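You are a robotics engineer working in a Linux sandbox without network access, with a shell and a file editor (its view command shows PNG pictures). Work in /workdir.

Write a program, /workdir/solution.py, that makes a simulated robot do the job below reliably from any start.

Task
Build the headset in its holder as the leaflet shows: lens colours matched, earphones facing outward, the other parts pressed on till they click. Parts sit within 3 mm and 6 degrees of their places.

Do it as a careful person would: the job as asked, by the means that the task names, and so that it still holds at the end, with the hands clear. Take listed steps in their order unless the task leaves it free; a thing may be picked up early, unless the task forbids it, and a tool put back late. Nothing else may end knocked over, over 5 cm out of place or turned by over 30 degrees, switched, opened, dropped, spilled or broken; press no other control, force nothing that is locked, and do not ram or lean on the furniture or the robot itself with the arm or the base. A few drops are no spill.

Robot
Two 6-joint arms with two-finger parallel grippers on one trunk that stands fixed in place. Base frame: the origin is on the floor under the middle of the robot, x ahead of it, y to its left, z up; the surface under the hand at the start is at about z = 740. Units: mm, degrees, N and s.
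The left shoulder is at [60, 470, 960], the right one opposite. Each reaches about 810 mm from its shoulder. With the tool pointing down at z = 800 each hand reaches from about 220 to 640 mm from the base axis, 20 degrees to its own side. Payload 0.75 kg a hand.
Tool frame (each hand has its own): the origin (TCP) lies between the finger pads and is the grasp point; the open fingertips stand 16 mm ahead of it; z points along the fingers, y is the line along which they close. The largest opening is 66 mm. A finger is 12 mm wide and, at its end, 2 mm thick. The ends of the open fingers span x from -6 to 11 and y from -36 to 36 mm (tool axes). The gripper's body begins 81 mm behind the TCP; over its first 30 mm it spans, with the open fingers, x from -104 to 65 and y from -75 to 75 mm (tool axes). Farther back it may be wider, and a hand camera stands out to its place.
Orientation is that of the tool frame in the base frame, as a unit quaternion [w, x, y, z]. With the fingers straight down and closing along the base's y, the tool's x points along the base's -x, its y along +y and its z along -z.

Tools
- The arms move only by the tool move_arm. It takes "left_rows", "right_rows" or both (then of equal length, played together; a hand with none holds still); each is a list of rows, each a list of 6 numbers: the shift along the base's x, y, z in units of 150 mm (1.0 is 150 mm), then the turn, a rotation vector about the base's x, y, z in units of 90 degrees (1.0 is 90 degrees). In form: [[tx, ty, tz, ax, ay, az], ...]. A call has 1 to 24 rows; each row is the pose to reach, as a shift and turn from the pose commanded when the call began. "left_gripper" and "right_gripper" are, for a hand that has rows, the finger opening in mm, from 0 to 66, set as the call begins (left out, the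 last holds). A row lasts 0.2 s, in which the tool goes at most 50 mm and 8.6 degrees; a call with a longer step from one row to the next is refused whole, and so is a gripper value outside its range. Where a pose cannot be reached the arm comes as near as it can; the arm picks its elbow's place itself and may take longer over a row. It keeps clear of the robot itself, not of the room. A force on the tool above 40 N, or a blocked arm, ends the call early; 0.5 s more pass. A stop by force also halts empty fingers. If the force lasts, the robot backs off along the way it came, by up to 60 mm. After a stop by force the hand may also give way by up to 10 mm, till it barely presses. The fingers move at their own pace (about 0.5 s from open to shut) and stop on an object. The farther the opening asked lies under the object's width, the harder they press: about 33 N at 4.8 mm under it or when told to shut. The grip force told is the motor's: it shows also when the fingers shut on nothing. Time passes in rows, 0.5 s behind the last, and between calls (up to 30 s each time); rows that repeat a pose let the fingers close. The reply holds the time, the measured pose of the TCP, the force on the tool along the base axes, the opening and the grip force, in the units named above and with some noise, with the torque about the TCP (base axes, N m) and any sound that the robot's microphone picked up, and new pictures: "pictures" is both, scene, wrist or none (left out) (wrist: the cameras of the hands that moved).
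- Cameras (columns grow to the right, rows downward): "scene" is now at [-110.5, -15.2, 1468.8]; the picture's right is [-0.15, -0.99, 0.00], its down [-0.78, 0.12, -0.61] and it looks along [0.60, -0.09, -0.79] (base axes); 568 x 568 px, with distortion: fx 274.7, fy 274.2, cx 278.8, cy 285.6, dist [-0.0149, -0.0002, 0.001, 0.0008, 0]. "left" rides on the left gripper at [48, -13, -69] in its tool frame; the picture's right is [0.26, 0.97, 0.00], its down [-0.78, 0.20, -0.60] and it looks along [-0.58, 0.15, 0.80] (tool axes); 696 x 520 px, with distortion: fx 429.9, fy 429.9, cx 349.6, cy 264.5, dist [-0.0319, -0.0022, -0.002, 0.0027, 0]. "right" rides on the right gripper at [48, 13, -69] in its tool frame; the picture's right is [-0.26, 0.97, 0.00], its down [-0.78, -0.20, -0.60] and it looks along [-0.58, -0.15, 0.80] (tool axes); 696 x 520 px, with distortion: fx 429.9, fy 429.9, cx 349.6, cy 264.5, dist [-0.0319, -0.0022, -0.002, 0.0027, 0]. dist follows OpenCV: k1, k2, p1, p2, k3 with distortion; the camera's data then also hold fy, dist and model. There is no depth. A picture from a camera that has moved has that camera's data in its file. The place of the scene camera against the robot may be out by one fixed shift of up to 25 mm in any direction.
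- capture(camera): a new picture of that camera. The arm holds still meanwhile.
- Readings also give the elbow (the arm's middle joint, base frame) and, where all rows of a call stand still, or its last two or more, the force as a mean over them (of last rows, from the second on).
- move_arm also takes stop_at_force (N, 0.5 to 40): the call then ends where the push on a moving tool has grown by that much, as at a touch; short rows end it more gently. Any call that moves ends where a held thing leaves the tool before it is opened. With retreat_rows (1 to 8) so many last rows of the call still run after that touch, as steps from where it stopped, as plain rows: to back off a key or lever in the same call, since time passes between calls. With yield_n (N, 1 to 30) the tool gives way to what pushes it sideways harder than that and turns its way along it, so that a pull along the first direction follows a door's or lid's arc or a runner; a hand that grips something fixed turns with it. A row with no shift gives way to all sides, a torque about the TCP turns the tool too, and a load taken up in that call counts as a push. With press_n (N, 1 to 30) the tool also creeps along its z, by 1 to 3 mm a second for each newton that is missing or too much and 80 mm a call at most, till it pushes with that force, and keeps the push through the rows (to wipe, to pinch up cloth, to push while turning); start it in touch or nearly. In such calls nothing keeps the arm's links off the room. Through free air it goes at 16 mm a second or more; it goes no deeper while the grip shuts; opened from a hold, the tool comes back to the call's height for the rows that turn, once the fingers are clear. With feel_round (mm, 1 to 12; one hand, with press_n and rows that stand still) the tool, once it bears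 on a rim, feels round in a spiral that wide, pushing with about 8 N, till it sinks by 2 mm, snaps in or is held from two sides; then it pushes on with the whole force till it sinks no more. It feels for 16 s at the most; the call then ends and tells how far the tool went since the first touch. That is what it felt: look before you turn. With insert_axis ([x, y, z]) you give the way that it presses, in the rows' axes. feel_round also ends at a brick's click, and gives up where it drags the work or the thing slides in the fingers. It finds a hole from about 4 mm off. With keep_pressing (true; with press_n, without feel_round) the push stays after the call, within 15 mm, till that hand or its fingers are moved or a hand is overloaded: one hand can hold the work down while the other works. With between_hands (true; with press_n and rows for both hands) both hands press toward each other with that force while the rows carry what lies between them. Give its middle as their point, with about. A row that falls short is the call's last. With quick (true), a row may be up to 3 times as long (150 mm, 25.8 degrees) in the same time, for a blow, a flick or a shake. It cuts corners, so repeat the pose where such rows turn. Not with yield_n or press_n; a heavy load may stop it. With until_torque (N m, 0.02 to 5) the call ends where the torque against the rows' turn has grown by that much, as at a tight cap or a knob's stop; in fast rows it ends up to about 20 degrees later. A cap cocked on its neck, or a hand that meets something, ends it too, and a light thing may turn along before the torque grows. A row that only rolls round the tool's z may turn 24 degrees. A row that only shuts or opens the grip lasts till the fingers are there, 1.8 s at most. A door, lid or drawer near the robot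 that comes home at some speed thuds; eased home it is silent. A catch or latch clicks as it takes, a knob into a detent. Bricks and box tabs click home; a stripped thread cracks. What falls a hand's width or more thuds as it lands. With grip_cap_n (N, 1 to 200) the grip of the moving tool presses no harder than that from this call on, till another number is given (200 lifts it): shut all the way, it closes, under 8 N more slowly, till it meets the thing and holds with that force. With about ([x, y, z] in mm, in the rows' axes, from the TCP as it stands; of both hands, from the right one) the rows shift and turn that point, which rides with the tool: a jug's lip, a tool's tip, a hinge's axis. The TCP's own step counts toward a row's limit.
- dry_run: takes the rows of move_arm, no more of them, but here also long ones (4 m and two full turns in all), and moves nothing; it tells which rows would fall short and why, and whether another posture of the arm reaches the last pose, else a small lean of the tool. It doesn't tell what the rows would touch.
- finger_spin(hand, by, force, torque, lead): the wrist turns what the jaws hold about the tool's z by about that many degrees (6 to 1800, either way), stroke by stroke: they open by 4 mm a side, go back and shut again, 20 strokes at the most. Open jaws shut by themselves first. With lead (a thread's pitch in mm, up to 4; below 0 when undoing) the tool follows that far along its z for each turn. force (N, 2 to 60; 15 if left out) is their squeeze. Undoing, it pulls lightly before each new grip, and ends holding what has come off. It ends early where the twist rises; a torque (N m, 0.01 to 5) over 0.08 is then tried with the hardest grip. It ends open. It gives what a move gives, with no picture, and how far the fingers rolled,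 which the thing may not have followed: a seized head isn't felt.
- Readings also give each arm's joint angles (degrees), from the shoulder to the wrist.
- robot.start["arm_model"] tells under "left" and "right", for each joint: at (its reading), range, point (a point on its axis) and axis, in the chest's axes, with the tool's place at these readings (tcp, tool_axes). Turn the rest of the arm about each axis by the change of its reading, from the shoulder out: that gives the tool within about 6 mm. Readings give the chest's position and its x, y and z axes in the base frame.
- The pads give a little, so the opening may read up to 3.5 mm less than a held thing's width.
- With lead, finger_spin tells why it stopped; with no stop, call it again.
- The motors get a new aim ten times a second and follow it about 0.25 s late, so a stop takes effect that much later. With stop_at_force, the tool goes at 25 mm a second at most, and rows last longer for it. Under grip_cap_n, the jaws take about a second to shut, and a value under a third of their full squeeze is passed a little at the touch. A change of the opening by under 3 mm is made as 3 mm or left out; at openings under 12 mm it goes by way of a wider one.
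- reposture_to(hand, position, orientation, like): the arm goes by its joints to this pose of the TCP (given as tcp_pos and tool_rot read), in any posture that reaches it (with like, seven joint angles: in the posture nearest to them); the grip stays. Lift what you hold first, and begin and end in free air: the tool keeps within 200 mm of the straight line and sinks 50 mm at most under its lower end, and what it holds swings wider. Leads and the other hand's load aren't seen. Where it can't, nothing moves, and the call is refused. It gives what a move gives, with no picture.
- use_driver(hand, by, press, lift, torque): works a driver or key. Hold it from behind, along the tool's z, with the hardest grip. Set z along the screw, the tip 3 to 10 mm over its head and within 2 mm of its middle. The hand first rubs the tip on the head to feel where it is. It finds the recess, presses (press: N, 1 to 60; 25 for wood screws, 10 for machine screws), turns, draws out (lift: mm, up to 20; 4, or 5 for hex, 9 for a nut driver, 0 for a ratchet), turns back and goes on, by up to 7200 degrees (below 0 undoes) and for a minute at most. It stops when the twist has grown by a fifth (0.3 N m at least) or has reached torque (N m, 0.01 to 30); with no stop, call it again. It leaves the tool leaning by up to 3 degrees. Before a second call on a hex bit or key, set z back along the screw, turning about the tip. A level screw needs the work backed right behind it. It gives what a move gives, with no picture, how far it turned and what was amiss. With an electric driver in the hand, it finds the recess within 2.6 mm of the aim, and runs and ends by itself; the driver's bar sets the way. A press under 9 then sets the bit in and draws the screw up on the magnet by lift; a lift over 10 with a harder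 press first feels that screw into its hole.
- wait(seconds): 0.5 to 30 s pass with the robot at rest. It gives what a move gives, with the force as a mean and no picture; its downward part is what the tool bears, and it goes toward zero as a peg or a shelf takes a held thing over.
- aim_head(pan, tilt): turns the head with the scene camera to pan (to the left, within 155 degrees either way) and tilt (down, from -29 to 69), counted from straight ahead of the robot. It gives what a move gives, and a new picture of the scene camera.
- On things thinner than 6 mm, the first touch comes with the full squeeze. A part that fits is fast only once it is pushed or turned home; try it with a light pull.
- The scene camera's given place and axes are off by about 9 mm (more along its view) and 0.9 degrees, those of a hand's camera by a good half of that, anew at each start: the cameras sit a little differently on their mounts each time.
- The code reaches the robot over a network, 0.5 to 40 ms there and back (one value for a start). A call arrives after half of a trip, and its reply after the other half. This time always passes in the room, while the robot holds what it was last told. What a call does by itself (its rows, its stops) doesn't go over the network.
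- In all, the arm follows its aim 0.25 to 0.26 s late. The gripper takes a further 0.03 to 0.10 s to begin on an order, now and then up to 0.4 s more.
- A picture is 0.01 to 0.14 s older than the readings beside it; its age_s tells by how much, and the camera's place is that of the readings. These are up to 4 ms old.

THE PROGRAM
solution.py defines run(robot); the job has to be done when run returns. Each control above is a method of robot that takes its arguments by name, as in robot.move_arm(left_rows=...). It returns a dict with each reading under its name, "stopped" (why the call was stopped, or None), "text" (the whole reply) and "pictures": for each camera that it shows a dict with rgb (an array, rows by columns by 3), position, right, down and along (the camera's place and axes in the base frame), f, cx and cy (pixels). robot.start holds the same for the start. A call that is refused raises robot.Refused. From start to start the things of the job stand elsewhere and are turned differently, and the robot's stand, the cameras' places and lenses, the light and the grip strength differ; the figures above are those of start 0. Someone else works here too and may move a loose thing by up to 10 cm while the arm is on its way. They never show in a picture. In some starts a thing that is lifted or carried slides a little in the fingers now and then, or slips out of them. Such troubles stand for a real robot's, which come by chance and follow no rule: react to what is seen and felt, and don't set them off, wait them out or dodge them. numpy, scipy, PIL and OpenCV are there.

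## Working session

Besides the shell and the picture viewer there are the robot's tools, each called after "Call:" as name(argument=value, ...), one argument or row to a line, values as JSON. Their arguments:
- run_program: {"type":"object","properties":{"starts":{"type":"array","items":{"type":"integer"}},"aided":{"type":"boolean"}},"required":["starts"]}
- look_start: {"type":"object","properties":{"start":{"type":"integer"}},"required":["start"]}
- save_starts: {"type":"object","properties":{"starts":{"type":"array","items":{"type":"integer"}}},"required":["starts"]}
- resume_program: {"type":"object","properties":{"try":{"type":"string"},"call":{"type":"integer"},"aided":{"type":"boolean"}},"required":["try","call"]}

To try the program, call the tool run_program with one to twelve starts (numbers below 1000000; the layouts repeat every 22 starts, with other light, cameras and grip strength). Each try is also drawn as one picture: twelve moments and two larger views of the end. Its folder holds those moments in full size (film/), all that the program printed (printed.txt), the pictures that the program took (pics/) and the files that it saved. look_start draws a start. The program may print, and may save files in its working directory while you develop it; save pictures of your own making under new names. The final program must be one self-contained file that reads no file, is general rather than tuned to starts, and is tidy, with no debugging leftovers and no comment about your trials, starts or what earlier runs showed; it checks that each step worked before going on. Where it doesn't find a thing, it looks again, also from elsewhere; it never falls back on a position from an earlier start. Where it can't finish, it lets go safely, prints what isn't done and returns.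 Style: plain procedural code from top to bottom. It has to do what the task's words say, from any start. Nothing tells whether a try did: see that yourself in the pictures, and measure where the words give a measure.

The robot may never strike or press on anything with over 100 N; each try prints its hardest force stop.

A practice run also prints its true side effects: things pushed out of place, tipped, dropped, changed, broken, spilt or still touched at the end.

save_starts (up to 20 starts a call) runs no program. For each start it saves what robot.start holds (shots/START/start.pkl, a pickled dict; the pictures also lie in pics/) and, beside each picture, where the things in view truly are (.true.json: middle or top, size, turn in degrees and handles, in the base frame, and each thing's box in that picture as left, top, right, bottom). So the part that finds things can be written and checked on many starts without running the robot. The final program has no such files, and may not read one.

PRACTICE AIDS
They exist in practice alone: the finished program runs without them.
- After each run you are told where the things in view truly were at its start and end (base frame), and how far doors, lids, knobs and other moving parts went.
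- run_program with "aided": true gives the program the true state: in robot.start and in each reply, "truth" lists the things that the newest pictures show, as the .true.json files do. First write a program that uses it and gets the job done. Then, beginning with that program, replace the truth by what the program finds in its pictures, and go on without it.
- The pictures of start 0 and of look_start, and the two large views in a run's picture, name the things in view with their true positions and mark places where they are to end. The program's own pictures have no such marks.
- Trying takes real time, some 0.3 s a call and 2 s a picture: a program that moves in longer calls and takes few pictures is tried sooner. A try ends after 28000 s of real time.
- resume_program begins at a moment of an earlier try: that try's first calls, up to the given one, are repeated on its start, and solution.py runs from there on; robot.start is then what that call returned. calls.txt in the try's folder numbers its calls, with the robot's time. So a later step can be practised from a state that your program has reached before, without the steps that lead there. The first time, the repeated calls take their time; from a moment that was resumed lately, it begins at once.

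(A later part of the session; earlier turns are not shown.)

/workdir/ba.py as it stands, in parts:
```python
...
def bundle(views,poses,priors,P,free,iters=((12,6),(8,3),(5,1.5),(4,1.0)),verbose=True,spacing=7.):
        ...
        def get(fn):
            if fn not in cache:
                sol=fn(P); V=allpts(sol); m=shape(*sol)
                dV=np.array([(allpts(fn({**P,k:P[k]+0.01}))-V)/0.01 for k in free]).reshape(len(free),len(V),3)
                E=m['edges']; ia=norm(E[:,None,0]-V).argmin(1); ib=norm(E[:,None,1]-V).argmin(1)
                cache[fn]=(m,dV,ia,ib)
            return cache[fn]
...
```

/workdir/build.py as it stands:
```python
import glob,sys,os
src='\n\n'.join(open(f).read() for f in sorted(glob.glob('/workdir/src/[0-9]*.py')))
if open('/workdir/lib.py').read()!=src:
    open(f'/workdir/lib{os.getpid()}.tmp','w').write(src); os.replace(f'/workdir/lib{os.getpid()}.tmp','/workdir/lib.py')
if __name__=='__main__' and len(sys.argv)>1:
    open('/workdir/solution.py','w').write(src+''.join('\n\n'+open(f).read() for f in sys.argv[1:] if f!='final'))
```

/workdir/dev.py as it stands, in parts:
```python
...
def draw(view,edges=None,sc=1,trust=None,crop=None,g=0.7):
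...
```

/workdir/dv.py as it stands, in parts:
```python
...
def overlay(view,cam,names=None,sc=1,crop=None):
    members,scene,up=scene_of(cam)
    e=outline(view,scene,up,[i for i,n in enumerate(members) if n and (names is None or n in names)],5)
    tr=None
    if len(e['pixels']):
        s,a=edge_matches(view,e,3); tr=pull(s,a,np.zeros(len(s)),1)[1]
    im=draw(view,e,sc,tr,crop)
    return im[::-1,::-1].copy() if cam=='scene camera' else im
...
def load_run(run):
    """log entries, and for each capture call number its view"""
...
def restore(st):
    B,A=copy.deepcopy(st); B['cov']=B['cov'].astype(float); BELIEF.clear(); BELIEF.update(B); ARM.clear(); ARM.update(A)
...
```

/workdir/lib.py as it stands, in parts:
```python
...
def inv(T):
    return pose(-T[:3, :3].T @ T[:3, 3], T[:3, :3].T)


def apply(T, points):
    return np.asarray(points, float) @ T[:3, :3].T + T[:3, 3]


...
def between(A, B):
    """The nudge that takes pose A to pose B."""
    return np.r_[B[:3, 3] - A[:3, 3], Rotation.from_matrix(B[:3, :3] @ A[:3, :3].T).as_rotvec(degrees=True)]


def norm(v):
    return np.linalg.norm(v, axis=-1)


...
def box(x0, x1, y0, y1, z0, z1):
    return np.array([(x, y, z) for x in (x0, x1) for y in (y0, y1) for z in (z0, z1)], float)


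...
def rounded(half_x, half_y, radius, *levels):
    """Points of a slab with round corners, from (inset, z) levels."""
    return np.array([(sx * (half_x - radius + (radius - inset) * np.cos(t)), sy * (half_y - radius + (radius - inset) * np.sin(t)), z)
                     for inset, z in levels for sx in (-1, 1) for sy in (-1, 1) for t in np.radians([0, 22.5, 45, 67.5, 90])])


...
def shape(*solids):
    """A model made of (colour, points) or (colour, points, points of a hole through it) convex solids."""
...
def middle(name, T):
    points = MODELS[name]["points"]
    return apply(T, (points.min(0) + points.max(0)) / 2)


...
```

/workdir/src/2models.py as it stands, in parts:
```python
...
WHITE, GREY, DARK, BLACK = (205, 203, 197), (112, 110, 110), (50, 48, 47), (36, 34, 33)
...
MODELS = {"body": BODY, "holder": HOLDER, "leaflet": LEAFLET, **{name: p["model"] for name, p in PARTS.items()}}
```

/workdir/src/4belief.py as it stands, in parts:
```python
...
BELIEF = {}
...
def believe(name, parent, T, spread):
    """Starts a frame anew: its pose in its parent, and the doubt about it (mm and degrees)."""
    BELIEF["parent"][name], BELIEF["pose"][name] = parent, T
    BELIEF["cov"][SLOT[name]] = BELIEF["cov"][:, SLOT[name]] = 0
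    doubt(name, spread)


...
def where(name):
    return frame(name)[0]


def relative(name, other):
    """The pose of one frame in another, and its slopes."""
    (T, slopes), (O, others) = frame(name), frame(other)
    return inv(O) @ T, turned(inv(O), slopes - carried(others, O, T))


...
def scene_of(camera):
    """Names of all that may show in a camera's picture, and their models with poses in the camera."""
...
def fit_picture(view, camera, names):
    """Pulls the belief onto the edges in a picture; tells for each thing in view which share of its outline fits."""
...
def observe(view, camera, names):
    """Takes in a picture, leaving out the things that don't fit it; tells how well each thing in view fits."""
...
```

```bash
cd /workdir; cat > refit.py <<'EOF'
from dv import *
import ba
for k in ('shape','outline','edge_matches','pixel_slopes','pull','nudged','between'): setattr(ba,k,getattr(lib,k))
def gather(runs,names,parents,most=14,near=330,loose=(2,2,.05,.05,.05,2)):
    views=[];poses={};pri={}
    for run in runs:
        L,view=load_run(run); got=[]
        for e in L:
            if e[0]=='observe' and e[2]!='scene camera':
                for name in names:
                    if e[5].get(name,0)>0.25 and e[4][0]['parent'].get(name) in parents:
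                        restore(e[4]); d=norm(middle(name,relative(name,e[2])[0]))
                        if d<near: got.append((d,e,name))
        for d,e,name in sorted(got,key=lambda g:g[0])[:most]:
            restore(e[4]); v=view(e[1],e[2]); observe(v,e[2],e[3]); C=where(e[2])
            key=(run,name,tuple(np.round(where(name)[:2,3]/25)),BELIEF['parent'][name])
            if key not in poses: poses[key]=where(name); pri[key]=(where(name),loose)
            cam=(run,e[1],name); poses[cam]=C; pri[cam]=(C,[.5,.5,.5,.1,.1,.1])
            mem,scene,up=scene_of(e[2])
            views.append(dict(view=v,cam=cam,key=key,mask=[s for m,s in zip(mem,scene) if m!=name],n=e[1],d=d))
    return views,poses,pri
def run_fit(views,poses,pri,fn,P,free,out):
    for w in views: w['items']=[(fn,w['key'],np.eye(4),1)]
    ba.bundle(views,poses,pri,P,free,iters=((14,6),(10,4),(8,3),(5,1.5),(4,1.2),(4,1.0)))
    ims=[draw(w['view'],w['edges'],1,w['trust']) for w in sorted(views,key=lambda w:w['d'])[:12:2]]
    ims=[(255*(im/255.)**.6).astype(np.uint8) for im in ims]
    cv2.imwrite(out,np.vstack([np.hstack(ims[i:i+2]) for i in range(0,len(ims)-1,2)]))
    print([round(w['trust'].mean(),2) for w in views])
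EOF
cat > rf_cushion.py <<'EOF'
from refit import *
def cushion(P):
    X_,Y_,t,g,B,H,r,i=[P[k] for k in 'X Y t g B H r i'.split()]
    walls=[(-X_,X_,Y_-t,Y_),(-X_,-X_+t,-Y_,Y_),(X_-t,X_,-Y_,Y_),(-X_,-g,-Y_,-Y_+t),(g,X_,-Y_,-Y_+t)]
    s=[]
    for a,b,c,d in walls:
        s.append((BLACK,box(a,b,c,d,0,B)))
        s.append(((62,61,62),np.vstack([box(a+k,b-k,c+k,d-k,z,z+.01)[::2] for k,z in ((i+P['u'],B),(i,B+3),(i,H-r),(i+.3*r,H-.3*r),(i+r,H))])))
    return s
views,poses,pri=gather(['014_start0','014_start2','014_start5','014_start21'],['face cushion'],[None],6)
print(len(views))
run_fit(views,poses,pri,cushion,dict(X=74,Y=46,t=10,g=22.75,B=22,H=38,r=4,i=.2,u=1),dict(X=1,Y=1,t=1,g=2,B=4,H=1,r=.3,i=.5),'v/a.png')
EOF
time OMP_NUM_THREADS=1 python3 rf_cushion.py
```

```text
24
trust 0.72 rms 2.63
trust 0.7 rms 2.1
trust 0.67 rms 1.77
trust 0.59 rms 0.85
trust 0.57 rms 0.71
trust 0.55 rms 0.61
X=73.69(0.08), Y=45.87(0.05), t=11.83(0.05), g=22.25(0.05), B=24.79(0.08), H=36.54(0.09), r=3.81(0.13), i=-0.10(0.03)
[np.float64(0.57), np.float64(0.82), np.float64(0.53), np.float64(0.6), np.float64(0.55), np.float64(0.58), np.float64(0.51), np.float64(0.58), np.float64(0.4), np.float64(0.5), np.float64(0.57), np.float64(0.32), np.float64(0.53), np.float64(0.55), np.float64(0.53), np.float64(0.56), np.float64(0.58), np.float64(0.54), np.float64(0.52), np.float64(0.56), np.float64(0.57), np.float64(0.54), np.float64(0.56), np.float64(0.62)]
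real	0m8.100s
user	0m7.935s
sys	0m0.208s
```

View /workdir/v/a.png

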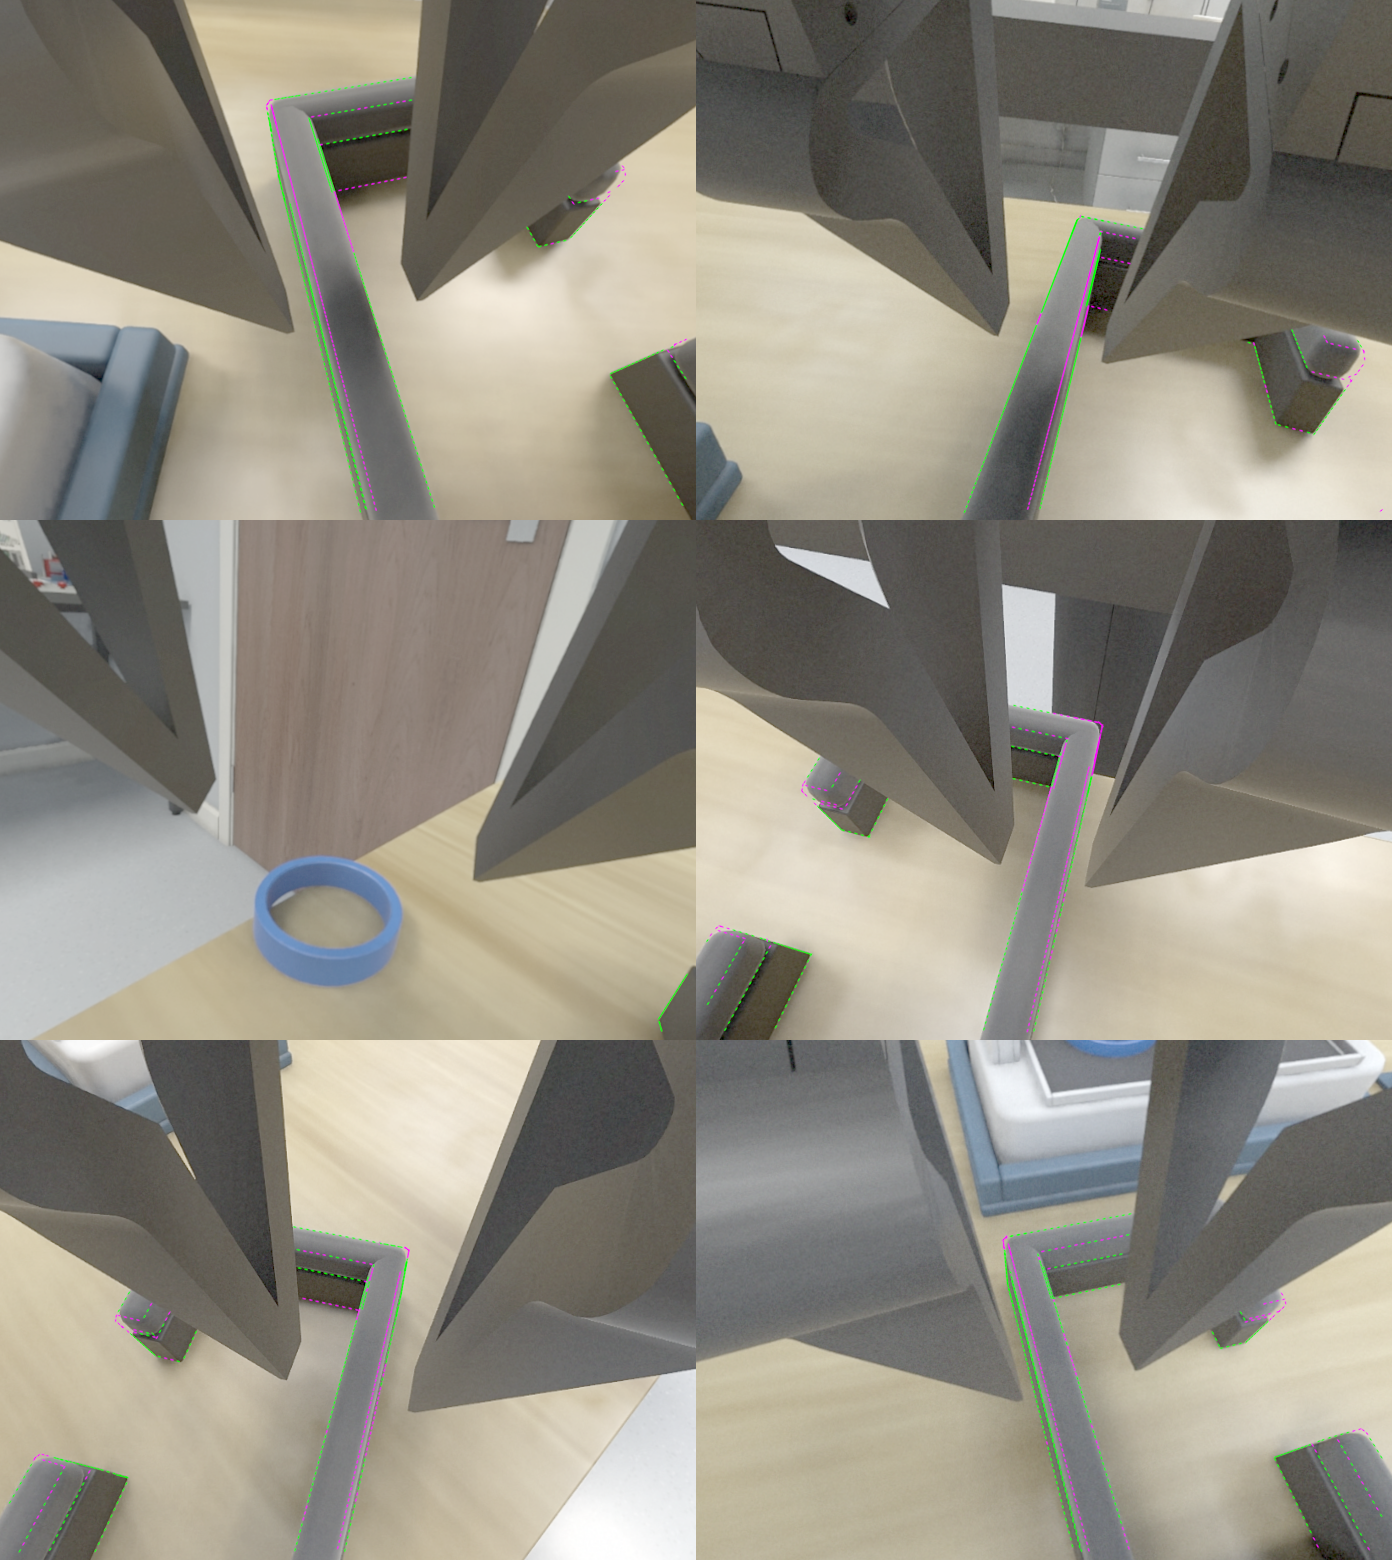

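```bash
cd /workdir; cat > rf_c2.py <<'EOF'
from refit import *
def cushion(M=np.eye(4),X_=73.8,Y_=45.9,t=11.8,g=22.2,B=24.8,H=36.8,r=4.2):
    walls=[(-X_,X_,Y_-t,Y_),(-X_,-X_+t,-Y_,Y_),(X_-t,X_,-Y_,Y_),(-X_,-g,-Y_,-Y_+t),(g,X_,-Y_,-Y_+t)]
    s=[]
    for a,b,c,d in walls:
        s.append((BLACK,apply(M,box(a,b,c,d,0,B))))
        s.append(((62,61,62),apply(M,rounded((b-a)/2,(d-c)/2,5,(1,B),(0,B+3),(0,H-r),(.3*r,H-.3*r),(r,H))+[(a+b)/2,(c+d)/2,0])))
    return s
ims=[]
for run,n in (('014_start0',238),('014_start0',241),('014_start2',218),('014_start2',239),('014_start5',214),('014_start21',240)):
    L,view=load_run(run); e=[e for e in L if e[0]=='observe' and e[1]==n][0]; v=view(n,e[2]); res=[]
    if n==241: e2=[e for e in L if e[0]=='observe' and e[1]==238][0]
    for s in np.arange(.6,1.01,.04):
        restore(e[4])
        if n==241: believe('face cushion','right',e2[4][0]['pose']['face cushion'],[1,.3,1,1,3,1])
        G=BELIEF['pose']['face cushion']; M=inv(G)@np.diag([1,s,1,1])@G
        MODELS['face cushion']=shape(*cushion(M))
        f=fit_picture(v,e[2],['face cushion'])['face cushion']; res.append((f,s,overlay(v,e[2],['face cushion']),between(G,BELIEF['pose']['face cushion'])))
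    f,s,im,d=max(res,key=lambda r:r[0]); print(run,n,e[4][1][e[2].split()[0]]['width'],round(s,2),round(f,2),d,[round(r[0],2) for r in res])
    ims.append((255*(im/255.)**.6).astype(np.uint8))
cv2.imwrite('v/a.png',np.vstack([np.hstack(ims[i:i+2]) for i in range(0,len(ims)-1,2)]))
EOF
time OMP_NUM_THREADS=1 python3 rf_c2.py
```

```text
014_start0 238 8.2 0.76 0.64 [ 0.36  0.01  1.18 -0.74  0.03 -0.14] [0.35, 0.39, 0.49, 0.57, 0.64, 0.58, 0.55, 0.51, 0.49, 0.63, 0.62]
014_start0 241 8.2 0.76 0.55 [ 0.37 -0.43 -0.19  0.39 -1.21 -0.05] [0.31, 0.4, 0.45, 0.51, 0.55, 0.48, 0.5, 0.4, 0.36, 0.33, 0.43]
014_start2 218 8.2 0.92 0.58 [-0.48  1.19  1.1  -2.57 -0.91 -0.35] [0.26, 0.31, 0.42, 0.53, 0.57, 0.51, 0.55, 0.52, 0.58, 0.46, 0.38]
014_start2 239 8.2 0.76 0.57 [ 0.43 -0.32  0.99 -1.23 -0.49  0.17] [0.44, 0.44, 0.5, 0.55, 0.57, 0.51, 0.49, 0.44, 0.42, 0.42, 0.43]
014_start5 214 8.0 0.88 0.43 [ 0.35  0.8   1.24 -2.37  0.8   0.96] [0.25, 0.3, 0.29, 0.35, 0.37, 0.39, 0.42, 0.43, 0.42, 0.4, 0.39]
014_start21 240 8.1 0.76 0.51 [ 0.45  0.12 -0.27  0.23 -0.33  0.03] [0.39, 0.43, 0.44, 0.5, 0.51, 0.48, 0.45, 0.42, 0.41, 0.42, 0.39]
real	0m17.433s
user	0m17.248s
sys	0m0.184s
```

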